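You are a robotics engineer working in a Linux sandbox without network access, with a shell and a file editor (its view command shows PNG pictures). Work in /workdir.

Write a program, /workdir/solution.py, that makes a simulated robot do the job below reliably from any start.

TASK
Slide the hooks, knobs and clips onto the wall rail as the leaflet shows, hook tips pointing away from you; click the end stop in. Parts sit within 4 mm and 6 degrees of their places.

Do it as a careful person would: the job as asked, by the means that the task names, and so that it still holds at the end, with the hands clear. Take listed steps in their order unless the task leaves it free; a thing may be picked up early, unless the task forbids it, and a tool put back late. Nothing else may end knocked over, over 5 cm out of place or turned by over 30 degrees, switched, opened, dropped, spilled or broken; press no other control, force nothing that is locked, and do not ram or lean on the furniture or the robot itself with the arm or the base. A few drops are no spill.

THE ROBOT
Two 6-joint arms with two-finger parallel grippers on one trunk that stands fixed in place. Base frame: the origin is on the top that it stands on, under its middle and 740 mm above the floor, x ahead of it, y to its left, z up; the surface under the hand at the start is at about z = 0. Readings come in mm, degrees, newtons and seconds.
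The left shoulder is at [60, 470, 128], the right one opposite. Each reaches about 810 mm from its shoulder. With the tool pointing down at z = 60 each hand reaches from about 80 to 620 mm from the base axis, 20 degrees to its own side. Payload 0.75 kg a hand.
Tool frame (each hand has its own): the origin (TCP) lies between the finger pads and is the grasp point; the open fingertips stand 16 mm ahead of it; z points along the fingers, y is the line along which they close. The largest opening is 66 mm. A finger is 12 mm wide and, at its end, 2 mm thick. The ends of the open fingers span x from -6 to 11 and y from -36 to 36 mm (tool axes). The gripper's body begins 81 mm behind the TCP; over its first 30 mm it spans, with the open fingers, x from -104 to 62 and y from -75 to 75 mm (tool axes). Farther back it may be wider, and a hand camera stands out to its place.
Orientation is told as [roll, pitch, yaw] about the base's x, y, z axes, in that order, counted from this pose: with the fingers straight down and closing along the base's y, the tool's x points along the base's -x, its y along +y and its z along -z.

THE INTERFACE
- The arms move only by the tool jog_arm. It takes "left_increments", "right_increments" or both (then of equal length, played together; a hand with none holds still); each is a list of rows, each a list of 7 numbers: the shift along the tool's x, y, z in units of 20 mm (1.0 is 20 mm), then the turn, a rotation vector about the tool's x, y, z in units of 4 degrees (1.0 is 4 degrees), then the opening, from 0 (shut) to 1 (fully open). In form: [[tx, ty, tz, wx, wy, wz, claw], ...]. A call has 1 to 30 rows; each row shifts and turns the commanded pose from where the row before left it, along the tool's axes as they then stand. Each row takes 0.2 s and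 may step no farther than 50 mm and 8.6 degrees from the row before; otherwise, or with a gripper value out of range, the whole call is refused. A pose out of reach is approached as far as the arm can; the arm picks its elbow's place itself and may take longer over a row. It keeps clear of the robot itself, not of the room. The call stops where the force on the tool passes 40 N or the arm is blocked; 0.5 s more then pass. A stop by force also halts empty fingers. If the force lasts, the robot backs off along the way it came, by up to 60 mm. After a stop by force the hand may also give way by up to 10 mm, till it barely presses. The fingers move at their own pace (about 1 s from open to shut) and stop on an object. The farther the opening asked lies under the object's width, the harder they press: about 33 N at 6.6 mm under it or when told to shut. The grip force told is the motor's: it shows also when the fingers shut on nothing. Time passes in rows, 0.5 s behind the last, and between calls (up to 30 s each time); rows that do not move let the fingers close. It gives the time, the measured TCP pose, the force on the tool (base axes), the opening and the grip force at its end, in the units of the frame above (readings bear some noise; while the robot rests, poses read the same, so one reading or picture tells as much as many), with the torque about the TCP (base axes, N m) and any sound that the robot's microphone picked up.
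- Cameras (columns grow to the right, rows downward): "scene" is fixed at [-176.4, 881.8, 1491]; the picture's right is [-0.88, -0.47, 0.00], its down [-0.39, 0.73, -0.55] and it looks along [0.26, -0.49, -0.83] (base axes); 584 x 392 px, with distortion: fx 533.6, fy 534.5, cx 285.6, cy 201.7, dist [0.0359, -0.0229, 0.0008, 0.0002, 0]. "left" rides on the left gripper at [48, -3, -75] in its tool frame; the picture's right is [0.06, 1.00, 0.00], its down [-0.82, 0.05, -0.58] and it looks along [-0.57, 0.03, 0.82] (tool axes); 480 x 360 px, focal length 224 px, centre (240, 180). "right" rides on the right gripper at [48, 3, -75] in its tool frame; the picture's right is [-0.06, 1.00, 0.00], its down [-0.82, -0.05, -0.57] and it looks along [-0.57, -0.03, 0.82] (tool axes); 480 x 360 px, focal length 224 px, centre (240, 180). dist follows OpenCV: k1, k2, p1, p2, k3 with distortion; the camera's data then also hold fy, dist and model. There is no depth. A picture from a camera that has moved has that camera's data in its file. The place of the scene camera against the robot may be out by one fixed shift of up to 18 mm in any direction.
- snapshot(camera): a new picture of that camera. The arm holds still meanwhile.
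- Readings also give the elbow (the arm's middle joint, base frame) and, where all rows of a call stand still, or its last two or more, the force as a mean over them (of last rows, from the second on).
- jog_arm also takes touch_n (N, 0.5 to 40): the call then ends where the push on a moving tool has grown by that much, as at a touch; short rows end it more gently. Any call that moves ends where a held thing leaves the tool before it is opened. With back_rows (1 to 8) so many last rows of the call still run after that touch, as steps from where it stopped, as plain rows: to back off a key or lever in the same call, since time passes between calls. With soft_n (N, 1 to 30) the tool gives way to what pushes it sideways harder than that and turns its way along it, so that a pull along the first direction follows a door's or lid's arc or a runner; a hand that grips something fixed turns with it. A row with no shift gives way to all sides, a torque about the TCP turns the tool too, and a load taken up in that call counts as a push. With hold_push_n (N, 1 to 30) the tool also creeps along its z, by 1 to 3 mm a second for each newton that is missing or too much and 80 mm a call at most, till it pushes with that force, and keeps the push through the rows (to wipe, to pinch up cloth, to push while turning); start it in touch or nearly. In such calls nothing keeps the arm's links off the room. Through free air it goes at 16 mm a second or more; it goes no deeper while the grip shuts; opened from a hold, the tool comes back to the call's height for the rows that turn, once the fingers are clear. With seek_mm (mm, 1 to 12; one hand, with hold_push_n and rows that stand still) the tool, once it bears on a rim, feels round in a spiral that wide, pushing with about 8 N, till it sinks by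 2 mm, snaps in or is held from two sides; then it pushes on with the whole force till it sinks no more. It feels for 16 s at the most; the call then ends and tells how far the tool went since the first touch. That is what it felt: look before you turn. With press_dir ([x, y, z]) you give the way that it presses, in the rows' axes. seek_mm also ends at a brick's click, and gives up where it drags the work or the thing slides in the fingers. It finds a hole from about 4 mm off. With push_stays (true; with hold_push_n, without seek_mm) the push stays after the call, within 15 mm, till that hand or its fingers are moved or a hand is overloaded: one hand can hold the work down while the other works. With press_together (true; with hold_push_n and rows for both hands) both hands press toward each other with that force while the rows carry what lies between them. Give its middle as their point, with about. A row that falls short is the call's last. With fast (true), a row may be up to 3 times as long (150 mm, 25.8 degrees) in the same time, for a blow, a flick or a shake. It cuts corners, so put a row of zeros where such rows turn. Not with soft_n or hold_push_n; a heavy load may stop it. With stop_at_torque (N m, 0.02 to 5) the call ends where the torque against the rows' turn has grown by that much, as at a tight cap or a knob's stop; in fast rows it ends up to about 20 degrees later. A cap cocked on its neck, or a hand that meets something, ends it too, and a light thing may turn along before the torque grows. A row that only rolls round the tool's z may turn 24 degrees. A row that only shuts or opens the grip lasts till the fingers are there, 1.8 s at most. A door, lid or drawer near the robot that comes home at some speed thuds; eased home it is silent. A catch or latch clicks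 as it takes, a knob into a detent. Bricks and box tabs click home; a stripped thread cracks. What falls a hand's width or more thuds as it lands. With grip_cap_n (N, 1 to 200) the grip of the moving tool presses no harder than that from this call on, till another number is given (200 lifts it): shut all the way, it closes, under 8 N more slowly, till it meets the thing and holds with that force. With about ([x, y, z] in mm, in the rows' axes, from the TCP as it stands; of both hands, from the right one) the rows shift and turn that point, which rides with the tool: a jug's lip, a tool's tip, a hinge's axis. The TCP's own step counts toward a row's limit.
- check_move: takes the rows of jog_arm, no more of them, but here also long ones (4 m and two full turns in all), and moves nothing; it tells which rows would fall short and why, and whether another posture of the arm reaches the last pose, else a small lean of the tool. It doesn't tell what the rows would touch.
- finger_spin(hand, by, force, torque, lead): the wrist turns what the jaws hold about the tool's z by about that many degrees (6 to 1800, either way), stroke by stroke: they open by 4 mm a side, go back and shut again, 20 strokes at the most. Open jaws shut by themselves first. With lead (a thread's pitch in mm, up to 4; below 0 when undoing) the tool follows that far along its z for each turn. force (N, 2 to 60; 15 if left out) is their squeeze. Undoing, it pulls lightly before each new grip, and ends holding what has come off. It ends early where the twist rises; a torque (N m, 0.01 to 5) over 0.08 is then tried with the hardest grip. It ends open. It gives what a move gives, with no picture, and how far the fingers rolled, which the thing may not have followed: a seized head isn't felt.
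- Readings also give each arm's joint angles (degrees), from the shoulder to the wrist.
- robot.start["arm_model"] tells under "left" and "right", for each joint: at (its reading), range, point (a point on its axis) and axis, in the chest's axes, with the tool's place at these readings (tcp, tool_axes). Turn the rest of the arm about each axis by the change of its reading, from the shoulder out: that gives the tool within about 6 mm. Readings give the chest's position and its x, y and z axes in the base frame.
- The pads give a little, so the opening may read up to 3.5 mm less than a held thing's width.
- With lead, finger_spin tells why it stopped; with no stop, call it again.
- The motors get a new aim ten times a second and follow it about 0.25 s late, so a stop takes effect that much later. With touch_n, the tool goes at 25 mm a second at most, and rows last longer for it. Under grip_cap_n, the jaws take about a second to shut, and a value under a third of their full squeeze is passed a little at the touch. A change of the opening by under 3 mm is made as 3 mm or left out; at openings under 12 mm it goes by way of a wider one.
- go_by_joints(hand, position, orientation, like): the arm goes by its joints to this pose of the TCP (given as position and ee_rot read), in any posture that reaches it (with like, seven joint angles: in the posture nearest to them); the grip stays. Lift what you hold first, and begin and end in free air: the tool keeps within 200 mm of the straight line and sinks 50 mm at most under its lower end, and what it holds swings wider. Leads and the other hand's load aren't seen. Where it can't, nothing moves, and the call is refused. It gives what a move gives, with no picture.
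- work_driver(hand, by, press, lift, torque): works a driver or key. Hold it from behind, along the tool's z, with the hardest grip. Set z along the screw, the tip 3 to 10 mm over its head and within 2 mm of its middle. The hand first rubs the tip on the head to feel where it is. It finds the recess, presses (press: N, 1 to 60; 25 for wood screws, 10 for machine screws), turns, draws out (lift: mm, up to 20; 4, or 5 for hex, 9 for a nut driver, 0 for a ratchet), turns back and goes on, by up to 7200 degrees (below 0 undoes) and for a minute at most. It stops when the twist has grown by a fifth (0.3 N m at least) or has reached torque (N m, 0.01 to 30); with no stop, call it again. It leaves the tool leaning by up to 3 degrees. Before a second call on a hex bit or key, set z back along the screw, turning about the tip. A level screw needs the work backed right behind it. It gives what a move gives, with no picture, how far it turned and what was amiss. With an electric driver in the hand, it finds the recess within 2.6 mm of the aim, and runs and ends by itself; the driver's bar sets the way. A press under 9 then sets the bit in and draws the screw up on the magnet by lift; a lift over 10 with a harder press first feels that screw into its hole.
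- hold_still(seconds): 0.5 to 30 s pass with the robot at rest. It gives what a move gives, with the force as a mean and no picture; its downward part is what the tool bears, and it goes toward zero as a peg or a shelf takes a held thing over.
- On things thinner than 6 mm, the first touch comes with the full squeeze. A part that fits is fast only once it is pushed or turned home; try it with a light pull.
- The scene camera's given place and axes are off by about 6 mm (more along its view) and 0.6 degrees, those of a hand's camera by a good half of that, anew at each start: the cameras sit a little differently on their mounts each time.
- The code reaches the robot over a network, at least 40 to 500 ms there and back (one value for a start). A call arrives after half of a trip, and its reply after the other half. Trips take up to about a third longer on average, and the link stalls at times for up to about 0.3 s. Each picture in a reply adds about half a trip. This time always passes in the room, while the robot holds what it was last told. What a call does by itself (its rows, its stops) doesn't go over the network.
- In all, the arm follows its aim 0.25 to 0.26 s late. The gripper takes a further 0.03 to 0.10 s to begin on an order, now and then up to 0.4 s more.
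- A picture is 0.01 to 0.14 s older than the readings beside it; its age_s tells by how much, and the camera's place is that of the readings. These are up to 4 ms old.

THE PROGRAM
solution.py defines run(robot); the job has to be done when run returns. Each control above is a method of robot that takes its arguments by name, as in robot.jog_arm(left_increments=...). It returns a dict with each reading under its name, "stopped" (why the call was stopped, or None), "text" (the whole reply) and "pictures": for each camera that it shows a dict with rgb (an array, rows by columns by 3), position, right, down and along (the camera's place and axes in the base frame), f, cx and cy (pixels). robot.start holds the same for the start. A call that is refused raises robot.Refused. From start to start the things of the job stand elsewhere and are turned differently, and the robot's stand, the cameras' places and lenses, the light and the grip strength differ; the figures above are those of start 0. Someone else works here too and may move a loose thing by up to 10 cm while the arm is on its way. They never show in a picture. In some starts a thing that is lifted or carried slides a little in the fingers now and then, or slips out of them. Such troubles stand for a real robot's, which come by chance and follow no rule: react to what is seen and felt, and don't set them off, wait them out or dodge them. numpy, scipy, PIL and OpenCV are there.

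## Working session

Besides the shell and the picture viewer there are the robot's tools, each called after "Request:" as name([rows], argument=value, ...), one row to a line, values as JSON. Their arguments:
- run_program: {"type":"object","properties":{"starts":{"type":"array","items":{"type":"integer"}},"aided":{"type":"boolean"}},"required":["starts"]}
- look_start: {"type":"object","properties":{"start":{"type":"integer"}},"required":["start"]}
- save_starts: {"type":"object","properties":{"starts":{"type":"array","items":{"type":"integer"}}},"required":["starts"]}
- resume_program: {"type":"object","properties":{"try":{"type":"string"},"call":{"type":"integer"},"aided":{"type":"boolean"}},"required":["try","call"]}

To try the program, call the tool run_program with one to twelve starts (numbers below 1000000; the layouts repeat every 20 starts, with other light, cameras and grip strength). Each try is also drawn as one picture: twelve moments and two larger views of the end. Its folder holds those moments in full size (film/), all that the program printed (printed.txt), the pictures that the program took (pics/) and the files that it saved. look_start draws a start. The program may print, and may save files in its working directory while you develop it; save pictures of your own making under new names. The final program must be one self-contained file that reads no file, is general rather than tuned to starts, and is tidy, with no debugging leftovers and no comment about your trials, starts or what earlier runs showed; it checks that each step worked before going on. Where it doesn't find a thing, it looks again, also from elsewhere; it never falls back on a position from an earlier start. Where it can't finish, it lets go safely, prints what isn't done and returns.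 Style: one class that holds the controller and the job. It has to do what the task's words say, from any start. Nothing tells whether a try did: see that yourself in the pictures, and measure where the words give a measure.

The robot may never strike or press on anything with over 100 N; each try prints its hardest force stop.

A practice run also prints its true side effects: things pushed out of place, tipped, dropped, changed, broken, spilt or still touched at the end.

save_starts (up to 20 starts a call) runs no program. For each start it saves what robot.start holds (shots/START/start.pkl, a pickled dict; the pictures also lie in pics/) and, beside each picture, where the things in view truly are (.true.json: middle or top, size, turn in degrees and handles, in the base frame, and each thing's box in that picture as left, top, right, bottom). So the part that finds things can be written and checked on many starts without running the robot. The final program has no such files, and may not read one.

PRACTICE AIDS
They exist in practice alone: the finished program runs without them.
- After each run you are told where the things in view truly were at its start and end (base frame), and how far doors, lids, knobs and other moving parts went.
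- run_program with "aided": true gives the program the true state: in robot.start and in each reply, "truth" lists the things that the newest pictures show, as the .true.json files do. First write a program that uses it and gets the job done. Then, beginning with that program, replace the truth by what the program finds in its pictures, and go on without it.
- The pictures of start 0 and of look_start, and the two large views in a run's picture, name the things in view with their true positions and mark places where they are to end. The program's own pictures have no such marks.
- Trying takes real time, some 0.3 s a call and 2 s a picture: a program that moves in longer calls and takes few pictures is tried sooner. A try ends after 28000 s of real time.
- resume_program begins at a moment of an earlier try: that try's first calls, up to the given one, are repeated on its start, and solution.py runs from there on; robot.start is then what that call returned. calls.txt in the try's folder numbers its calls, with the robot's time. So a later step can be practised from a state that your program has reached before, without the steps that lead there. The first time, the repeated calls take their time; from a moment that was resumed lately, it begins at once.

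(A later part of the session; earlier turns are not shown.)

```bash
        """Makes sure by feel and by sight that the part is in the fingers, and updates how it sits."""
        part = arm.held
        if abs(self.reading[arm.name + "_opening"] + 1 - WIDTH[part.kind]) > 3:
            raise RuntimeError(f"the {part.kind} isn't gripped across its base")
        self.look(arm)
        if part.match < .5:
            part.spread = np.diag(np.square((1., 6, 6, 12, 2, 2)))
            self.look(arm)
        if part.match < .5:
            raise RuntimeError(f"the {part.kind} isn't seen in the fingers")

    def release(self, arm):
        part = arm.held
        self.relax(arm)
        place = self.place_of(part)
        part.pose = level(place, PLATE_TOP if abs(place[0, 3]) < 20 and 0 < place[1, 3] < TRACK_END else 0)
        part.holder, arm.held, part.spread = None, None, np.diag(np.square((2, 2, .3, .3, .3, 2)))
        self.set_opening(arm, min(WIDTH[part.kind] + 26, FULL_OPENING))

    def holding(self, arm, place):
        """The tool pose that puts the held part at this place."""
        return place @ inv(arm.held.pose)

    def low_route(self, part, goal):
        """The corners of the shortest way on which a low hand clears everything; None if there is none."""
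        hand = np.array([42, LENGTH[part.kind] / 2 + 12])
        middles, halves = [(0, 220)], [(50, 135 + LENGTH[part.kind] / 2)]
        for other in self.parts:
            if other is not part:
                middles.append(other.pose[:2, 3])
                halves.append(hand + abs(other.pose[:2, :2]) @ (WIDTH[other.kind] / 2 + 3, LENGTH[other.kind] / 2))
        middles, halves = np.array(middles), np.array(halves)
        corners = np.vstack([middles + (halves + 2) * (x, y) for x in (-1, 1) for y in (-1, 1)])
        corners = corners[((corners > BOARD_LOW + 20) & (corners < BOARD_HIGH - 20)).all(1)]
        nodes = np.vstack([self.place_of(part)[:2, 3], goal[:2, 3], corners])
        lines = nodes[:, None, None] + np.linspace(0, 1, 60)[:, None] * (nodes[None] - nodes[:, None])[:, :, None]
        blocked = (abs(lines[..., None, :] - middles) < halves).all(-1).any((2, 3))
        _, before = dijkstra(np.where(blocked, 0, norm(nodes[None] - nodes[:, None], axis=2) + 20), indices=1,
                             return_predecessors=True)
        route, node = [], before[0]
        while node > 1:
            route.append(nodes[node])
            node = before[node]
        return route if node == 1 else None

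    def carry(self, arm, place):
        """Lifts the held part and brings it over this place, low where the way is free."""
        part = arm.held
        start = self.place_of(part)
        route = self.low_route(part, place)
        stops = [pose((*corner, 0), (0, 0, heading(place))) for corner in route or []]
        if route is None or any(self.posture(arm, self.holding(arm, level(stop, CARRY_HEIGHT))) is None for stop in stops):
            stops = [level(start, CLEAR_HEIGHT - 8), level(place, CLEAR_HEIGHT - 8)]
        else:
            stops = [level(stop, CARRY_HEIGHT) for stop in [start] + stops]
        other = self.left if arm is self.right else self.right
        if norm((self.hand(other) - place)[:2, 3]) < 330:
            self.park(other)
        for stop in stops + [level(place, CARRY_HEIGHT)]:
            goal = self.holding(arm, stop)
            self.move(arm, goal, pace=18)
            self.settle(arm, goal, (4, 4, 4))
            self.check_hold(arm)

    def set_down(self, arm, place):
        for height in (8, 3):
            self.settle(arm, self.holding(arm, pose((0, 0, height)) @ place), (4, 4, 2))
        self.nudge(arm, self.holding(arm, pose((0, 0, -2)) @ place), touching=True)
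        self.release(arm)
        self.rise(arm)

    def relay_spot(self, part):
        """A free place beside the rail that both arms reach well."""
        base = self.jig_in_base()
        spots = [np.array([x, y]) for x in (-115, -100, -85, 85, 100) for y in range(-60, 260, 15)]
        spots = [spot for spot in spots if all((abs(other.pose[:2, 3] - spot) > 70).any()
                                               for other in self.parts if other is not part)]
        return pose((*min(spots, key=lambda spot: abs(spot[0] + 90) + max(
            norm(transform(base, (*spot, 0)) - arm.points[1]) - reach
            for arm, reach in ((self.left, 0), (self.right, 30)))), 0))

    def rail_place(self, y, height=0):
        return self.rail.pose @ pose((0, y, PLATE_TOP + height))

    def land(self, arm, y, within):
        """Lines the held part up over the rail's landing by sight and lowers it there."""
        goal = self.holding(arm, self.rail_place(y, 11))
        self.move(arm, goal, pace=6)
        self.settle(arm, goal, (2, 2, 3))
        for _ in range(4):
            self.check_hold(arm)
            goal = self.holding(arm, self.rail_place(y, 3))
            if (abs(self.tip_error(arm, goal)) < np.multiply(within, 1.3)).all():
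                break
            self.settle(arm, goal, within)
        else:
            raise RuntimeError(f"the {arm.held.kind} can't be lined up with the rail")

    def push_along(self, arm, y, pace):
        """Slides the held part along the rail, bearing down a little so that the loose rail stays put."""
        self.move(arm, self.holding(arm, self.rail_place(y, -3)), pace, touching=True)
        self.check_hold(arm)
        return self.on_rail(arm.held)[1]

    def thread(self, arm):
        """Sets the held part on the landing and slides it onto the track."""
        part = arm.held
        touch = TRACK_START - LENGTH[part.kind] / 2
        self.carry(arm, self.rail_place(touch - 5))
        for _ in range(4):
            self.land(arm, touch - 4, (.8, 1.5, 1.5))
            self.nudge(arm, self.holding(arm, self.rail_place(touch - 4, -3)), touching=True)
            if self.push_along(arm, touch + 8, 3) > touch + 2 and self.push_along(arm, touch + 24, 4) > touch + 14:
                return
            self.push_along(arm, touch - 8, 4)
        raise RuntimeError(f"the {part.kind} doesn't go onto the track")

    def slide(self, arm, home):
        """Slides the held part toward its home as far as the arm reaches, and lets go."""
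        y, end = self.on_rail(arm.held)[1], home
        while end > y and self.posture(arm, self.holding(arm, self.rail_place(end + 8, CLEAR_HEIGHT))) is None:
            end -= 5
        while y < end - (1 if end == home else 6):
            aim = min(y + 60, end - 10) if end - y > 20 else end + 3
            before, y = y, self.push_along(arm, aim, 8 if end - y > 20 else 3)
            if y < before + .5:
                break
        self.release(arm)
        self.rise(arm)
        self.look(arm)

    # ---- The job --------------------------------------------------------------------------------

    def find_jig(self):
        """Registers the right arm on the rail's open end, then the left arm on the rest of the rail."""
        for arm, side in ((self.left, 1), (self.right, -1)):
            self.move(arm, inv(self.jig_in_base()) @ hand_over((340, side * 330, 240)))
        for x, y, z in ((370, -90, 160), (370, -190, 190), (340, -30, 190), (290, -140, 230), (440, -140, 190)):
            self.move(self.right, inv(self.jig_in_base()) @ hand_over((x, y, z), 5))
            if self.register(self.right, True):
                break
        else:
            raise RuntimeError("the rail isn't found")
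        self.survey(self.right)
        for x, y, z in ((0, 240, 130), (-30, 290, 160), (20, 200, 170), (-60, 200, 120)):
            self.travel(self.left, hand_over((x, y, z)))
            if self.register(self.left, False):
                break
        else:
            raise RuntimeError("the left hand doesn't see the rail")
        self.survey(self.left)

    def survey(self, arm, shift=(0, 0), height=115):
        """Looks over the arm's end of the board from a few places."""
        spots = {"right": ((0, 40), (60, -60), (60, -170), (-60, -170), (-60, -60)),
                 "left": ((-60, 220), (60, 220), (60, 380), (-60, 380))}[arm.name]
        for spot in spots:
            for tilt in TILTS[arm.name]:
                goal = hand_over((*np.add(spot, shift), height), tilt)
                if self.posture(arm, goal) is not None:
                    arm.opening = FULL_OPENING
                    self.travel(arm, goal)
                    self.look(arm)
                    break

    def loose(self, kind):
        return [part for part in self.parts if part.kind == kind and not any(part is done for done in self.mounted)]

    def fetch(self, kind, landing):
        """Gets a part of this kind into the right hand, or one step nearer to it. Tells whether it holds one."""
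        for shift, height in (((0, 0), 115), ((25, 50), 150), ((-25, -40), 180)):
            for arm in (self.right, self.left):
                if not self.loose(kind):
                    self.survey(arm, shift, height)
        options = []
        for part in self.loose(kind):
            for arm, place in ((self.right, landing), (self.left, self.relay_spot(part))):
                grip = self.choose_grip(arm, part, [place])
                if grip is not None:
                    cost = norm((part.pose - landing)[:2, 3]) + 1000 * (self.low_route(part, place) is None)
                    options.append((cost, arm, part, grip, place))
                    break
        if not options:
            raise RuntimeError(f"no {kind} is found within reach")
        _, arm, part, grip, place = min(options, key=lambda option: option[0])
        self.pick(arm, part, grip)
        if arm is self.left:
            self.carry(arm, place)
            self.set_down(arm, place)
            self.look(arm)
        return arm is self.right

    def advance(self, kind):
        """One step toward having the next part at its place on the rail. Tells whether it is there."""
        home = TRACK_END - sum(LENGTH[part.kind] for part in self.mounted) - LENGTH[kind] / 2
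        threaded = [part for part in self.loose(kind) if self.is_threaded(part)]
        if not threaded:
            if self.fetch(kind, self.rail_place(HOLE_Y)):
                self.thread(self.right)
                self.slide(self.right, home)
            return False
        part = threaded[0]
        if abs(self.on_rail(part)[1] - home) < 1.5:
            self.mounted.append(part)
            return True
        for arm, place in ((self.left, self.rail_place(home + 8)), (self.right, part.pose @ pose((0, 20, 0)))):
            grip = self.choose_grip(arm, part, [place])
            if grip is not None:
                self.pick(arm, part, grip)
                self.slide(arm, home)
                return False
        raise RuntimeError(f"the {kind} on the rail is out of reach")

    def let_go(self):
        """Puts down what the hands hold and lifts them clear."""
        for arm in (self.left, self.right):
            if arm.held:
                self.release(arm)
            if self.tip_height(arm) < CLEAR_HEIGHT - 8:
                self.rise(arm)
                self.look(arm)

    def persist(self, step, *arguments):
        for _ in range(12):
            try:
                if step(*arguments):
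                    return
            except RuntimeError as trouble:
                print("Trying again:", trouble)
                self.let_go()
        raise RuntimeError("it went wrong too often")

    def run(self):
        self.find_jig()
        for kind in ORDER:
            self.persist(self.advance, kind)


def run(robot):
    RailJob(robot).run()
E
cat > dev/dbg.py <<'E'

# ---------------- development wrapper ----------------
import os, pickle, time
np.set_printoptions(precision=1, suppress=True, linewidth=220)
class Dbg(RailJob):
    n = 0; calls = 0; depth = 0; V = True
    def log(s, *a): print(f"[{s.calls:4d} {s.reading['clock']:6.1f}]" + '  ' * s.depth, *a)
    def send(s, arm, rows, **k):
        s.calls += (len(rows) + 29) // 30
        try: super().send(arm, rows, **k)
        finally:
            ex = [l for l in s.reading['text'].split('\n') if not l.startswith(('clock', 'left_', 'right_', 'chest'))]
            if ex: s.log('TEXT', ex)
    def take_picture(s, arm):
        s.calls += 1; s.n += 1
        return super().take_picture(arm)
    def move(s, arm, goal, *a, **k):
        super().move(arm, goal, *a, **k)
        if s.V: s.log('move', arm.name, transform(goal, FINGERTIP), 'err', -s.tip_error(arm, goal), to_step(inv(goal) @ s.hand(arm))[3:], 'F', s.reading[arm.name + '_force'], 'lag', arm.lag)
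    def nudge(s, arm, goal, *a, **k):
        super().nudge(arm, goal, *a, **k)
        if s.V: s.log(' nudge', transform(goal, FINGERTIP), 'err', -s.tip_error(arm, goal), to_step(inv(goal) @ s.hand(arm))[3:], 'F', s.reading[arm.name + '_force'])
    def save(s, view):
        im = cv2.resize(view.rgb[:, :, ::-1].astype(np.uint8), None, fx=2, fy=2, interpolation=cv2.INTER_CUBIC)
        for t in [s.jig, s.rail, view.fingers] + [p for p in s.parts if p.holder in (None, view.arm)]:
            sh = t.shown
            for pts, nn, i, o in s.visible_outline(view, t):
                for p in project(view, pts): cv2.circle(im, tuple(int(v) for v in np.round(p * 2 + .5)), 1, (0, 255, 0) if t.match > .5 else (255, 0, 255), -1)
            t.shown = sh
        cv2.imwrite(f'v{s.n:03d}.jpg', im[::-1, ::-1], [1, 85])
    def look(s, arm):
        before = list(s.parts); h0 = s.hand(arm); t0 = time.process_time()
        v = super().look(arm); dt = time.process_time() - t0; s.save(v)
        s.log(f'LOOK {s.n} {arm.name} {dt:.2f}s shift', to_step(inv(h0) @ s.hand(arm)), f'jig {s.jig.match:.2f} rail {s.rail.match:.2f}/{s.rail.hits}', to_step(s.rail.pose)[[0, 1, 5]], f'fing {v.fingers.match:.2f}',
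              *[f'| {p.kind} {p.match:.2f}/{p.shown:.2f} {to_step(s.place_of(p))[[0,1,5]]}' for p in s.parts if p.match and not p.holder and s.V and norm((p.pose - s.hand(arm))[:2, 3]) < 60])
        if arm.held: s.log(f'     held {arm.held.kind} {arm.held.match:.2f} rail-rel', s.on_rail(arm.held), 'tips in part', transform(inv(arm.held.pose), FINGERTIP), 'op', s.reading[arm.name + '_opening'])
        for p in before:
            if not s.knows(p): s.log('     LOST', p.kind, to_step(p.pose), f'{p.match:.2f}/{p.shown:.2f}')
        for p in s.parts:
            if not any(p is b for b in before): s.log('     NEW', p.kind, to_step(p.pose), f'{p.match:.2f}/{p.shown:.2f}')
        return v
    def register(s, arm, f):
        r = super().register(arm, f); s.log('register', arm.name, r, f'jig {s.jig.match:.2f}', to_step(s.jig_in_base()), s.state[arm.offsets], s.state[arm.mount]); return r
def _wrap(name):
    def f(s, *a, **k):
        s.log(name.upper(), *[getattr(x, 'name', getattr(x, 'kind', x if isinstance(x, (str, int, float)) else '')) for x in a]); s.depth += 1
        try: return getattr(super(Dbg, s), name)(*a, **k)
        finally: s.depth -= 1
    setattr(Dbg, name, f)
for _n in 'advance pick carry set_down thread land slide release survey park let_go click_stop press_stop inspect'.split():
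    if hasattr(RailJob, _n): _wrap(_n)
def run(robot):
    Dbg(robot).run()
E
cat > dev/mk.sh <<'E'
#!/bin/bash
cd /workdir; cat dev/job.py dev/dbg.py "$@" > solution.py; python -c "import ast;ast.parse(open('solution.py').read())"
E
chmod +x dev/mk.sh; cat > dev/t1.py <<'E'
def run(robot):
    j=Dbg(robot); j.find_jig()
    for k in ORDER[:2]: j.persist(j.advance,k)
E
dev/mk.sh dev/t1.py
```

```text
(no output)
```

Request:
run_program(starts=[0], aided=true)

```text
start 0: the program ran to its end; ended at 196 s after 185 calls; force stops 0; side effects: none; picture: runs/010_start0/film.png
truly, at the start (base frame, mm): broom clip middle [455.0, 320.0, 48.0], turned -90.0 degrees; sliding hook middle [292.0, -170.0, 47.0], turned -90.0 degrees; sliding knob middle [310.0, 395.0, 43.0], turned -90.0 degrees; sliding hook middle [387.0, -245.0, 47.0], turned -90.0 degrees; broom clip middle [310.0, 320.0, 48.0], turned -90.0 degrees; sliding hook middle [387.0, -170.0, 47.0], turned -90.0 degrees; sliding knob middle [290.0, -245.0, 43.0], turned -90.0 degrees; sliding hook middle [457.0, 395.0, 47.0], turned -90.0 degrees; end stop middle [475.0, -207.0, 30.0], turned -90.0 degrees; wall rail middle [375.0, 75.0, 31.0], turned -90.0 degrees; hook rail jig board middle [375.0, 75.0, 17.0], turned -90.0 degrees; hook rail leaflet middle [648.0, 68.0, 133.0], turned -90.0 degrees
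truly, at the end (base frame, mm): broom clip middle [454.0, 320.0, 48.0], turned -90.0 degrees; sliding hook middle [292.0, -170.0, 47.0], turned -90.0 degrees; sliding knob middle [309.0, 395.0, 43.0], turned -90.0 degrees; sliding hook middle [387.0, -245.0, 47.0], turned -90.0 degrees; broom clip middle [374.0, 216.0, 53.0], turned -90.0 degrees; sliding hook middle [376.0, 177.0, 52.0], turned -89.0 degrees; sliding knob middle [290.0, -245.0, 43.0], turned -90.0 degrees; sliding hook middle [457.0, 395.0, 47.0], turned -90.0 degrees; end stop middle [475.0, -207.0, 30.0], turned -90.0 degrees; wall rail middle [374.0, 76.0, 31.0], turned -90.0 degrees; hook rail jig board middle [375.0, 75.0, 17.0], turned -90.0 degrees; folded yellow t-shirt middle [315.0, -472.0, 31.0], turned -89.0 degrees; folded yellow t-shirt middle [325.0, -468.0, 10.0], turned -91.0 degrees; hook rail leaflet middle [648.0, 68.0, 133.0], turned -90.0 degrees; yellow t-shirt middle [610.0, -466.0, 28.0], its own corners (two of the hem, then the upper outer ends) [[547.0, -448.0, 2.0], [576.0, -535.0, 2.0], [606.0, -562.0, 1.0], [566.0, -383.0, 1.0]], the middle of its top edge [710.0, -487.0, 2.0], 20% lying open
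lag [-0.1 -0.9 -0.1  0.8  0.2 -0.1]
[ 175  186.2]     LOOK 65 left 0.12s shift [ 1.3  0.4  0.  -0.1 -0.   0.1] jig 0.61 rail 0.95/61 [-0.4  0.6  0.1] fing 0.00
[ 175  186.2]          held hook 0.69 rail-rel [  0.3 228.7   4.6  -0.5  -0.1   0.3] tips in part [ 0.1 -0.6  2.8] op 29.3
[ 176  188.3]     TEXT ["left joints allow a turn about the tool's z of: [300.0, -40.0]"]
[ 176  188.3]     move left [ -0.6 263.    3.8] err [ 0.6 -3.4  3.6] [ 0.2  0.8 -0.3] F [2.6, -2.6, 3.6] lag [-0.1 -0.9 -0.1  0.8  0.2 -0.1]
[ 177  188.3]     LOOK 66 left 0.13s shift [ 0.3  0.2 -0.   0.2  0.   0.1] jig 0.90 rail 1.00/61 [-0.4  0.5  0.1] fing 0.00 | clip 0.73/0.70 [ -1.1 309.9   0.1]
[ 177  188.3]          held hook 0.60 rail-rel [  0.5 259.3   4.9  -0.4  -0.5   0.2] tips in part [ 0.  -0.5  2.5] op 29.3
[ 178  190.5]     TEXT ["left joints allow a turn about the tool's z of: [300.0, -40.0]"]
[ 178  190.5]     move left [ -0.7 276.    3.5] err [ 0.4 -3.7  3.8] [ 0.6  0.7 -0.2] F [2.9, -4.2, 2.2] lag [-0.1 -0.9 -0.1  0.8  0.2 -0.1]
[ 179  190.5]     LOOK 67 left 0.13s shift [ 0.7  0.7 -0.2 -0.1  0.1 -0. ] jig 0.93 rail 1.00/60 [-0.3  0.5  0.1] fing 0.00 | clip 0.74/0.54 [ -1.3 310.    0. ]
[ 179  190.5]          held hook 0.53 rail-rel [ -0.3 271.6   5.1  -0.5  -0.5   0.2] tips in part [ 0.  -0.5  2.4] op 29.3
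[ 180  191.9]     TEXT ["left joints allow a turn about the tool's z of: [300.0, -40.0]"]
[ 180  191.9]     move left [ -0.7 276.    3.4] err [ 0.6 -3.1  3.9] [ 0.4  0.6 -0.1] F [1.8, -4.3, 10.7] lag [-0.1 -0.9 -0.1  0.8  0.2 -0.1]
[ 181  191.9]     LOOK 68 left 0.13s shift [ 1.1  1.  -0.2  0.1  0.   0.1] jig 0.92 rail 0.98/60 [-0.3  0.4  0.1] fing 0.00 | clip 0.76/0.56 [ -1.3 310.1   0.1]
[ 181  191.9]          held hook 0.55 rail-rel [ -0.4 271.8   5.   -0.6  -0.6   0.2] tips in part [ 0.  -0.5  2.4] op 29.3
[ 181  191.9]     RELEASE left
[ 182  193.2]       TEXT ["left joints allow a turn about the tool's z of: [300.0, -40.0]"]
[ 183  194.4]       TEXT ["left joints allow a turn about the tool's z of: [300.0, -40.0]"]
[ 184  196.1]     TEXT ["left joints allow a turn about the tool's z of: [300.0, -40.0]"]
[ 184  196.1]     move left [ -0.7 272.5  76. ] err [-0.1 -1.3  0.8] [-0.2  0.1  0. ] F [0.5, 0.0, -2.6] lag [-0.1 -1.   0.3  0.6 -0.1 -0. ]
[ 185  196.1]     LOOK 69 left 0.16s shift [ 1.3  0.6 -1.2  0.2  0.2 -0.1] jig 0.80 rail 1.00/45 [-0.2  0.3  0.1] fing 1.00 | hook 0.83/1.00 [ -0.2 272.5   1.1] | clip 0.87/0.76 [ -0.8 310.4  -0.2]
[ 185  196.1] ADVANCE hook
```

```bash
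cd /workdir && ls dev runs && wc -l dev/job.py dev/dbg.py && cat dev/job.py | sed -n 1,420p
```

```text
dev:
__pycache__
an1.py
an2.py
an3.py
an4.py
b1.pk
bundle1.py
colstat.py
dbg.py
ekf1.py
ex.py
finger.pk
fitfinger.py
fitparts.py
geo.py
job.py
kin.py
mk.sh
shapes.py
show.py
t1.py
vis.py
zoom.py

runs:
002_start0
003_start0
004_start0
005_start0
005_start3
007_start0
008_start0
009_start0
009_start2
009_start7
010_start0
  914 dev/job.py
   53 dev/dbg.py
  967 total
"""Slides the hooks, knobs and clips onto the wall rail and clicks the end stop in.

Lengths are in mm and angles in degrees. Poses are 4 x 4 matrices in the jig's frame: the
origin lies on the board under the rail's open end, y runs along the rail, x away from the robot.
Every hand picture is matched with outline models of the jig, the fingers and the parts. That
places the parts and calibrates the arm, whose own readings are several degrees out.
"""
from types import SimpleNamespace

import cv2
import numpy as np
from numpy.linalg import inv, norm
from scipy.linalg import block_diag
from scipy.sparse.csgraph import dijkstra
from scipy.spatial.transform import Rotation

# The product: the leaflet's order from the closed end, and the measures of rail and parts.
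ORDER = ("clip", "hook", "knob", "hook", "clip", "hook", "knob", "hook")
WIDTH = {"clip": 30, "hook": 30, "knob": 30, "stop": 40}
LENGTH = {"clip": 44, "hook": 32, "knob": 32, "stop": 48}
PLATE_TOP, HOLE_Y, TRACK_START, TRACK_END = 4.0, 26.0, 51.0, 333.0
BOARD_LOW, BOARD_HIGH, BOARD_THICKNESS = np.array([-155, -200]), np.array([155, 540]), 21.0

# The hands.
JOINTS = [0, 1, 3, 4, 5, 6]                             # the readings hold one dummy joint
FRICTION = np.array([.15, .85, .36, .17, .25, .2])      # how far each joint trails its aim
FULL_OPENING = 66.0
FINGERTIP = np.array([2.6, 0, 16])                      # between the fingers' ends, in tool axes
TILTS = {"right": (10, 18, 26), "left": (0, -10, -20)}  # leaning the hand lengthens its reach
GRIP_HEIGHT, CARRY_HEIGHT, CLEAR_HEIGHT = 5.0, 20.0, 76.0

# What an arm's calibration may be out by: joints, what they leave unexplained, camera mount.
JOINT_DOUBT = np.array([1.5, 1, 1, 3, 2, 5])
WOBBLE_DOUBT = np.array([1.2, 1.2, 1.2, .3, .3, .3])
MOUNT_DOUBT = np.array([2.5, 2.5, 4.5, .25, .25, .25])
NEAR_PLANE = 15.0


def pose(position=(0, 0, 0), turn=(0, 0, 0)):
    """The pose with this position and rotation vector."""
    result = np.eye(4)
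    result[:3, :3] = cv2.Rodrigues(np.radians(np.array(turn, float)))[0]
    result[:3, 3] = position
    return result


def from_step(step):
    return pose(step[:3], step[3:])


def to_step(frame):
    return np.r_[frame[:3, 3], Rotation.from_matrix(frame[:3, :3]).as_rotvec(degrees=True)]


def from_axes(axes, position):
    return pose(position, Rotation.from_matrix(np.array(axes).T).as_rotvec(degrees=True))


def transform(frame, points):
    return np.asarray(points, float) @ frame[:3, :3].T + frame[:3, 3]


def twists(frame):
    """Columns: the twists that unit steps along and about the frame's axes make in its parent."""
    axes = frame[:3, :3]
    return np.block([[axes, np.cross(frame[:3, 3], axes.T).T], [np.zeros((3, 3)), axes]]) \
        * np.r_[1, 1, 1, np.radians([1, 1, 1])]


def heading(frame):
    return np.degrees(np.arctan2(frame[1, 0] - frame[0, 1], frame[0, 0] + frame[1, 1]))


def level(frame, height):
    """The pose set upright at this height."""
    return pose((*frame[:2, 3], height), (0, 0, heading(frame)))


def hand_over(position, tilt=0):
    """Tool pose with the fingertips at this position, closing along x, the camera facing +y."""
    down = from_axes([(0, -1, 0), (-1, 0, 0), (0, 0, -1)], (0, 0, 0))
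    return pose(position, (tilt, 0, 0)) @ down @ pose(-FINGERTIP)


def box(xs, ys, zs):
    return np.array([(x, y, z) for x in xs for y in ys for z in zs], float)


def ring(centre, radius, across=(1, 0, 0), corners=20):
    angles = np.linspace(0, 2 * np.pi, corners, endpoint=False)[:, None]
    return centre + radius * (np.cos(angles) * across + np.sin(angles) * (0, 1, 0))


def chain(sections):
    return [np.vstack(pair) for pair in zip(sections, sections[1:])]


def slider_solids(kind):
    """A part as a union of convex solids; its origin is the middle of its underside."""
    ends = (-LENGTH[kind] / 2, LENGTH[kind] / 2)
    solids = [np.vstack([box((-15, 15), ends, (9, 11)), box((-13, 13), ends, (13,))]),
              box((-15, -4.8), ends, (0, 10)), box((4.8, 15), ends, (0, 10))]
    if kind == "knob":
        rings = [ring((0, 0, z), r) for z, r in ((13, 6.8), (33.7, 5.5), (37.3, 13), (41.4, 13), (42.7, 11.7))]
        return solids + [np.vstack(rings[:2]), np.vstack(rings[1:])]
    if kind == "hook":
        bends = np.radians(np.linspace(0, 104, 6))
        spine = [(5 - 12 * np.cos(a), 0, 36.3 + 12 * np.sin(a)) for a in bends]
        return solids + chain([ring(centre, 3.9, (np.cos(a), 0, -np.sin(a)), 12) for centre, a
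                               in zip([(-7, 0, 13), *spine, (19.2, 0, 45)], [0, *bends, bends[-1]])])
    bends = np.radians(np.linspace(-90, 56, 6))
    jaw = [[(r * np.cos(a), 30.6 + r * np.sin(a)) for r in (14.65, 17.15)] for a in bends[:-1]]
    jaw += [[(7.7, 43.8), (10.2, 43.8)], [(12.6, 54.2), (14.6, 52.8)]]
    jaw = chain([np.array([(x, y, z) for x in (-9.8, 9.8) for y, z in section]) for section in jaw])
    return solids + jaw + [solid * (1, -1, 1) for solid in jaw]


def finger_solids(opening, length):
    """The fingers' last stretch as two wedges, in tool axes."""
    wedge = np.vstack([box((-2.35 - .356 * up, 7.5 + .208 * up), (.1 + .098 * up, 1.9 + .425 * up), (16 - up,))
                       for up in (0, length)]) + (0, opening / 2, 0)
    return [wedge, wedge * (1, -1, 1)]


# Each kind's outlines: solids, the colour inside, the colours outside (none: any other).
OUTLINES = {
    "hook": [(slider_solids("hook"), "red", ())],
    "knob": [(slider_solids("knob"), "yellow", ())],
    "clip": [(slider_solids("clip"), "blue", ())],
    "stop": [([np.vstack([box((-19.6, 19.6), (-22.4, 22.4), (17.4,)), box((-18.4, 18.4), (-23.6, 23.6), (17.4,)),
                          box((-18.4, 18.4), (-22.4, 22.4), (18.5,))])], "charcoal", ())],
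    "rail": [([box((-17, 17), (0, 340), (0, 4.2)), box((-17, 17), (332.6, 340), (0, 18.8)),
               np.vstack([box((-10, 10), (61, 335), (9, 13)), box((-7, 7), (TRACK_START,), (10.5, 11.5))])],
              "white", ("wood", "brown")),
             ([ring((0, HOLE_Y, 4.2), 4)], "not white", ())],
    "jig": [([box(*zip(BOARD_LOW, BOARD_HIGH), (-BOARD_THICKNESS, 0))], "wood", ("green", "white")),
            ([box((-11.9, 11.9), (-12, -1), (0, 7)), box((-27, 27), (341, 354), (0, 11.5))]
             + [box(xs, ys, (0, 7)) for xs in ((-29, -18), (18, 29)) for ys in ((147.8, 191.3), (273.1, 316.8))],
             "brown", ("wood",))],
}


def classify(rgb):
    """Masks of the colours, judged against the board's wood so that light and cast drop out."""
    smooth = cv2.GaussianBlur(rgb, (0, 0), .7) + 3
    logs = np.log(np.dstack([smooth[..., 1:] / smooth[..., :2], smooth.sum(2)]))
    woody = (logs[..., 0] > -.5) & (logs[..., 0] < -.03) & (logs[..., 1] > -.8) & (logs[..., 1] < -.16) \
        & (smooth[..., 0] > 60)
    wood = np.median(logs[woody], 0) if woody.sum() > 3000 else (-.22, -.38, 6.1)
    u, v, light = np.moveaxis(logs - wood, 2, 0)
    grey = (u > .05) & (u < .33) & (v > .2) & (v < .53)
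    red, yellow, white = (u - v < -.38) & (u < -.1), (v < -.2) & (u - v > .25), grey & (light > -.7)
    masks = {"red": red, "yellow": yellow, "blue": (v > .53) & (u > .1), "white": white, "not white": ~white,
             "charcoal": grey & (light < -.5), "dim": light < -.7, "brown": (u < -.08) & ~red & ~yellow,
             "wood": (u > -.08) & (u < .25) & (abs(v) < .15) & (light > -1),
             "green": (u > .25) & (v < .35) & (light > -1.2)}
    return {name: mask.astype(np.float32) for name, mask in masks.items()}


def project(view, points):
    return view.focal * points[:, :2] / points[:, 2:] + view.centre


def silhouettes(view, solids, to_camera):
    """The convex polygon that each solid makes in the picture."""
    polygons = []
    for solid in solids:
        points = transform(to_camera, solid)
        ahead = points[:, 2] > NEAR_PLANE
        if not ahead.any():
            continue
        if not ahead.all():
            a, b = points[ahead][:, None], points[~ahead][None]
            cuts = a + (b - a) * (a[..., 2:] - NEAR_PLANE) / (a[..., 2:] - b[..., 2:])
            points = np.vstack([points[ahead], cuts.reshape(-1, 3)])
        pixels = project(view, points)
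        hull = cv2.convexHull(pixels.astype(np.float32), returnPoints=False)[:, 0]
        after = np.r_[hull[1:], hull[0]]
        sides = pixels[after] - pixels[hull]
        lengths = norm(sides, axis=1) + 1e-9
        polygons.append(SimpleNamespace(pixels=pixels[hull], starts=points[hull], ends=points[after],
                                        lengths=lengths, normals=sides[:, ::-1] * (1, -1) / lengths[:, None]))
    return polygons


def outline(view, polygons, spacing=3.5):
    """Points (camera frame) along the rim of the polygons' union, and the outward normals there."""
    points, normals = [np.zeros((0, 3))], [np.zeros((0, 2))]
    for polygon in polygons:
        corners = np.r_[0, np.cumsum(polygon.lengths)]
        marks = np.arange(spacing / 2, corners[-1], spacing)
        side = np.searchsorted(corners, marks, "right") - 1
        share = ((marks - corners[side]) / polygon.lengths[side])[:, None]
        a, b = polygon.starts[side], polygon.ends[side]
        points.append(a + (b - a) * share * a[:, 2:] / (share * a[:, 2:] + (1 - share) * b[:, 2:]))
        normals.append(polygon.normals[side])
    points, normals = np.vstack(points), np.vstack(normals)
    pixels, rim = project(view, points), points[:, 2] > NEAR_PLANE + 1
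    for polygon in polygons:
        offsets = (polygon.pixels * polygon.normals).sum(1)
        for out, gap in ((.7, .4), (2.5, 1)):
            rim &= ((pixels + out * normals) @ polygon.normals.T - offsets).max(1) > gap
    return points[rim], normals[rim]


def find_edges(view, inside, outside, pixels, normals, span):
    """How far along each normal the colour change lies, and whether there is one within the span."""
    def sample(image, offsets):
        at = (pixels[:, None] + offsets[..., None] * normals[:, None]).astype(np.float32)
        return cv2.remap(image, at[..., 0], at[..., 1], cv2.INTER_LINEAR, borderMode=cv2.BORDER_REPLICATE)

    steps = np.arange(-span - 2.5, span + 2.6, .5)
    inner = sample(view.masks[inside], steps[None])
    outer = sum(sample(view.masks[name], steps[None]) for name in outside) if outside else 1 - inner
    middle = np.arange(5, len(steps) - 5)
    score = np.minimum(sum(inner[:, middle - k] for k in range(1, 6)), sum(outer[:, middle + k] for k in range(1, 6)))
    best = np.argmax(score - np.abs(steps[middle]) / (span + 1), 1)
    offsets = steps[middle[best]]
    for _ in range(3):
        colours = sample(view.rgb, offsets[:, None] + np.arange(-2.5, 2.6, .5))
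        colours = colours - colours[:, -2:].mean(1, keepdims=True)
        jump = colours[:, :2].mean(1)
        contrast = (jump ** 2).sum(1)
        offsets = offsets - 2.75 + .5 * np.clip(
            np.einsum("nkc,nc->nk", colours, jump) / (contrast[:, None] + 1e-6), 0, 1).sum(1)
    return offsets, (score[np.arange(len(best)), best] > 3) & (contrast > 150)


def forward(arm, joints):
    """The tool's pose in the base frame as the arm reads it, and each joint's twist."""
    frame, columns = np.eye(4), []
    for axis, point, angle in zip(arm.axes, arm.points, joints - arm.zero):
        (a, b, c), (x, y, z) = frame[:3, :3] @ axis, transform(frame, point)
        columns.append((y * c - z * b, z * a - x * c, x * b - y * a, a, b, c))
        turn = pose(turn=axis * angle)
        turn[:3, 3] = point - turn[:3, :3] @ point
        frame = frame @ turn
    return frame @ arm.tool, np.radians(columns).T


def inverse(arm, goal, joints):
    """The joint angles, sought from these, that bring the tool to the goal, and what is left over."""
    weights = np.array([1, 1, 1, 3, 3, 3.])
    for _ in range(50):
        frame, columns = forward(arm, joints)
        error = weights * to_step(inv(frame) @ goal)
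        if norm(error) < .01:
            break
        slopes = weights[:, None] * np.linalg.solve(twists(frame), columns)
        change = np.linalg.solve(slopes.T @ slopes + .01 * np.eye(6), slopes.T @ error)
        joints = np.clip(joints + change * min(1, 20 / np.abs(change).max()), *arm.limits.T)
    return joints, norm(error)


def new_thing(kind, frame, doubt, holder=None):
    """Something that is tracked in the pictures; a held thing's pose is in its holder's tool axes."""
    return SimpleNamespace(kind=kind, pose=frame, spread=np.diag(np.square(doubt, dtype=float)), holder=holder,
                           outlines=OUTLINES.get(kind), depth=np.inf, shown=0., match=0., hits=0)


class RailJob:
    """The controller of both arms and the job that they do."""

    def __init__(self, robot):
        self.robot = robot
        self.reading = robot.start
        self.left, self.right = self.new_arm("left", 6), self.new_arm("right", 24)
        self.first_jig = pose((0, 0, BOARD_THICKNESS))
        self.state = np.zeros(42)
        self.spread = np.diag(np.r_[30, 30, 8, .1, .1, 8, np.tile(np.r_[JOINT_DOUBT, WOBBLE_DOUBT, MOUNT_DOUBT], 2)] ** 2)
        self.jig = new_thing("jig", np.eye(4), np.full(6, .001))
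        self.rail = new_thing("rail", np.eye(4), (.5, .5, .01, .01, .01, .1))
        self.parts = []
        self.mounted = []

    def new_arm(self, name, column):
        start = self.robot.start
        model = start["arm_model"][name]
        chest = from_axes(start["chest axes"], start["chest position"])
        axes = np.array(model["axis"])[JOINTS] @ chest[:3, :3].T
        arm = SimpleNamespace(
            name=name, zero=np.array(model["at"])[JOINTS], limits=np.array(model["range"])[JOINTS],
            axes=axes / norm(axes, axis=1)[:, None], points=transform(chest, model["point"])[JOINTS],
            tool=chest @ from_axes(model["tool_axes"], model["tcp"]),
            joints=np.array(start[name + "_joint angles"])[JOINTS],
            offsets=slice(column, column + 6), wobble=slice(column + 6, column + 12),
            mount=slice(column + 12, column + 18), command=self.read_pose(name), lag=np.zeros(6), way=np.zeros(6),
            opening=FULL_OPENING, held=None, strained=0)
        picture = start["pictures"][name]
        arm.camera = inv(arm.command) @ from_axes([picture[k] for k in ("right", "down", "along")], picture["position"])
        arm.joints = arm.last_seen = arm.aim = inverse(arm, arm.command, arm.joints)[0]
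        return arm

    def read_pose(self, name):
        turn = Rotation.from_euler("xyz", self.reading[name + "_ee_rot"], degrees=True)
        return pose(self.reading[name + "_position"], turn.as_rotvec(degrees=True)) @ np.diag([-1, 1, -1, 1])

    # ---- The calibrated model -------------------------------------------------------------------

    def jig_in_base(self):
        return self.first_jig @ from_step(self.state[:6])

    def hand(self, arm):
        """Where the tool truly is."""
        return inv(self.jig_in_base()) @ forward(arm, arm.joints + self.state[arm.offsets])[0] \
            @ from_step(self.state[arm.wobble])

    def camera_mount(self, arm):
        return arm.camera @ from_step(self.state[arm.mount])

    def place_of(self, thing):
        return self.hand(thing.holder) @ thing.pose if thing.holder else thing.pose

    def on_rail(self, thing):
        """The thing's shift and turn in the rail's axes."""
        return to_step(inv(self.rail.pose) @ self.place_of(thing))

    def posture(self, arm, goal):
        """The joint readings at which the tool is truly at the goal; None if that is out of reach."""
        goal = self.jig_in_base() @ goal @ inv(from_step(self.state[arm.wobble]))
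        for roll in (arm.joints[5], 0):
            joints, error = inverse(arm, goal, np.r_[arm.joints[:5], roll])
            joints = joints - self.state[arm.offsets]
            if error < .1 and joints[2] > 22 and (abs(joints - arm.limits.T) > 4).all():
                return joints
        return None

    # ---- Seeing ---------------------------------------------------------------------------------

    def take_picture(self, arm):
        """A new view; what the calibration knew about the last posture fades with the distance from it."""
        picture = self.robot.snapshot(camera=arm.name)["pictures"][arm.name]
        camera = from_axes([picture[k] for k in ("right", "down", "along")], picture["position"])
        arm.joints = inverse(arm, camera @ inv(arm.camera), arm.joints)[0]
        keep = np.ones(len(self.state))
        keep[arm.wobble] = kept = 0 if arm.strained else .9 * np.exp(-norm(arm.joints - arm.last_seen) / 40)
        self.state, self.spread = self.state * keep, self.spread * keep * keep[:, None]
        self.spread[arm.wobble, arm.wobble] += np.diag(WOBBLE_DOUBT ** 2 * (4 if arm.strained else 1 - kept ** 2))
        arm.last_seen, arm.strained = arm.joints, max(arm.strained - 1, 0)
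        rgb = picture["rgb"].astype(np.float32)
        fingers = new_thing("fingers", np.eye(4), np.full(6, .001), arm)
        fingers.outlines = [(finger_solids(self.reading[arm.name + "_opening"], 60), "dim", ())]
        return SimpleNamespace(arm=arm, rgb=rgb, masks=classify(rgb), fingers=fingers, focal=picture["f"],
                               centre=np.array([picture["cx"], picture["cy"]]) - .5)

    def to_camera(self, view, thing):
        return inv(self.hand(view.arm) @ self.camera_mount(view.arm)) @ self.place_of(thing)

    def draw_cover(self, view, parts):
        """Notes for each pixel how far away the nearest finger or part is."""
        opening = self.reading[view.arm.name + "_opening"]
        root = box((-30, 26), (opening / 2 + 8, opening / 2 + 50), (-60, -36))
        view.fingers.depth = 2
        layers = [(view.fingers, finger_solids(opening, 75) + [root, root * (1, -1, 1)])]
        for part in parts:
            between_fingers = part.holder is view.arm and part.kind != "stop"
            part.depth = 1 if between_fingers else norm(transform(self.to_camera(view, part), (0, 0, 15)))
            layers.append((part, part.outlines[0][0]))
        cover = np.full(view.rgb.shape[:2], np.inf, np.float32)
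        for thing, solids in sorted(layers, key=lambda layer: -layer[0].depth):
            for polygon in silhouettes(view, solids, self.to_camera(view, thing)):
                cv2.fillConvexPoly(cover, np.round(polygon.pixels).astype(np.int32), float(thing.depth))
        view.cover = cv2.erode(cover, np.ones((7, 7), np.uint8))

    def visible_outline(self, view, thing):
        """For each of the thing's outlines, the points that nothing hides, their normals and colours."""
        to_camera, pieces, total = self.to_camera(view, thing), [], 0
        size = np.array(view.cover.shape[::-1])
        for solids, inside, outside in thing.outlines:
            points, normals = outline(view, silhouettes(view, solids, to_camera), 8 if inside == "wood" else 3.5)
            pixels = np.round(project(view, points)).astype(int)
            shown = ((pixels > 3) & (pixels < size - 4)).all(1)
            shown[shown] = view.cover[pixels[shown, 1], pixels[shown, 0]] >= thing.depth - .5
            if thing is view.fingers:
                shown &= transform(inv(to_camera), points)[:, 2] > -16
            total += len(points)
            if shown.any():
                pieces.append((points[shown], normals[shown], inside, outside))
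        thing.shown = sum(len(piece[0]) for piece in pieces) / max(total, 1)
        return pieces

    def calibration_twists(self, view, thing):
        """How the thing moves before the camera with each number of the calibration."""
        arm, mount = view.arm, self.camera_mount(view.arm)
        result = np.zeros((6, len(self.state)))
        result[:, arm.mount] = -twists(np.eye(4))
        if not thing.holder:
            jig_to_camera = inv(self.hand(arm) @ mount)
            base_to_camera = twists(jig_to_camera @ inv(self.jig_in_base())) @ inv(twists(np.eye(4)))
            result[:, :6] = twists(jig_to_camera)
            result[:, arm.offsets] = -base_to_camera @ forward(arm, arm.joints + self.state[arm.offsets])[1]
            result[:, arm.wobble] = -twists(inv(mount))
        return result

    def fit(self, view, things, calibrate=True, rounds=6):
        """Moves the things, and the calibration if asked, till their outlines lie on the picture's edges."""
        count = len(self.state)
        spread = block_diag(self.spread if calibrate else 1e-9 * np.eye(count), *[thing.spread for thing in things])
        prior, moved, first_spans = inv(spread), np.zeros(len(spread)), {}
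        own = [slice(count + 6 * k, count + 6 * k + 6) for k in range(len(things))]
        for step in range(rounds):
            information, pull = prior.copy(), -prior @ moved
            for k, thing in enumerate(things):
                motion = np.zeros((6, len(spread)))
                motion[:, :count] = self.calibration_twists(view, thing)
                motion[:, own[k]] = twists(self.to_camera(view, thing))
                thing.hits = tried = 0
                for points, normals, inside, outside in self.visible_outline(view, thing):
                    slopes = view.focal * np.c_[normals, -(normals * points[:, :2]).sum(1) / points[:, 2]] / points[:, 2:]
                    slopes = np.c_[slopes, np.cross(points, slopes)] @ motion
                    if (k, inside) not in first_spans:
                        doubt = np.sqrt(np.mean(((slopes @ spread) * slopes).sum(1)))
                        first_spans[k, inside] = np.clip(3 * doubt, 5, 36)
                    span = 2 * (first_spans[k, inside] / 2) ** max(1 - step / (rounds - 2), 0)
                    offsets, found = find_edges(view, inside, outside, project(view, points), normals, span)
                    scale = max(1, span / 3)
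                    weights = .3 * found / (scale ** 2 + 2 * offsets ** 2)
                    information += slopes.T @ (slopes * weights[:, None])
                    pull += slopes.T @ (weights * offsets)
                    thing.hits += (found & (abs(offsets) < 1.3)).sum()
```

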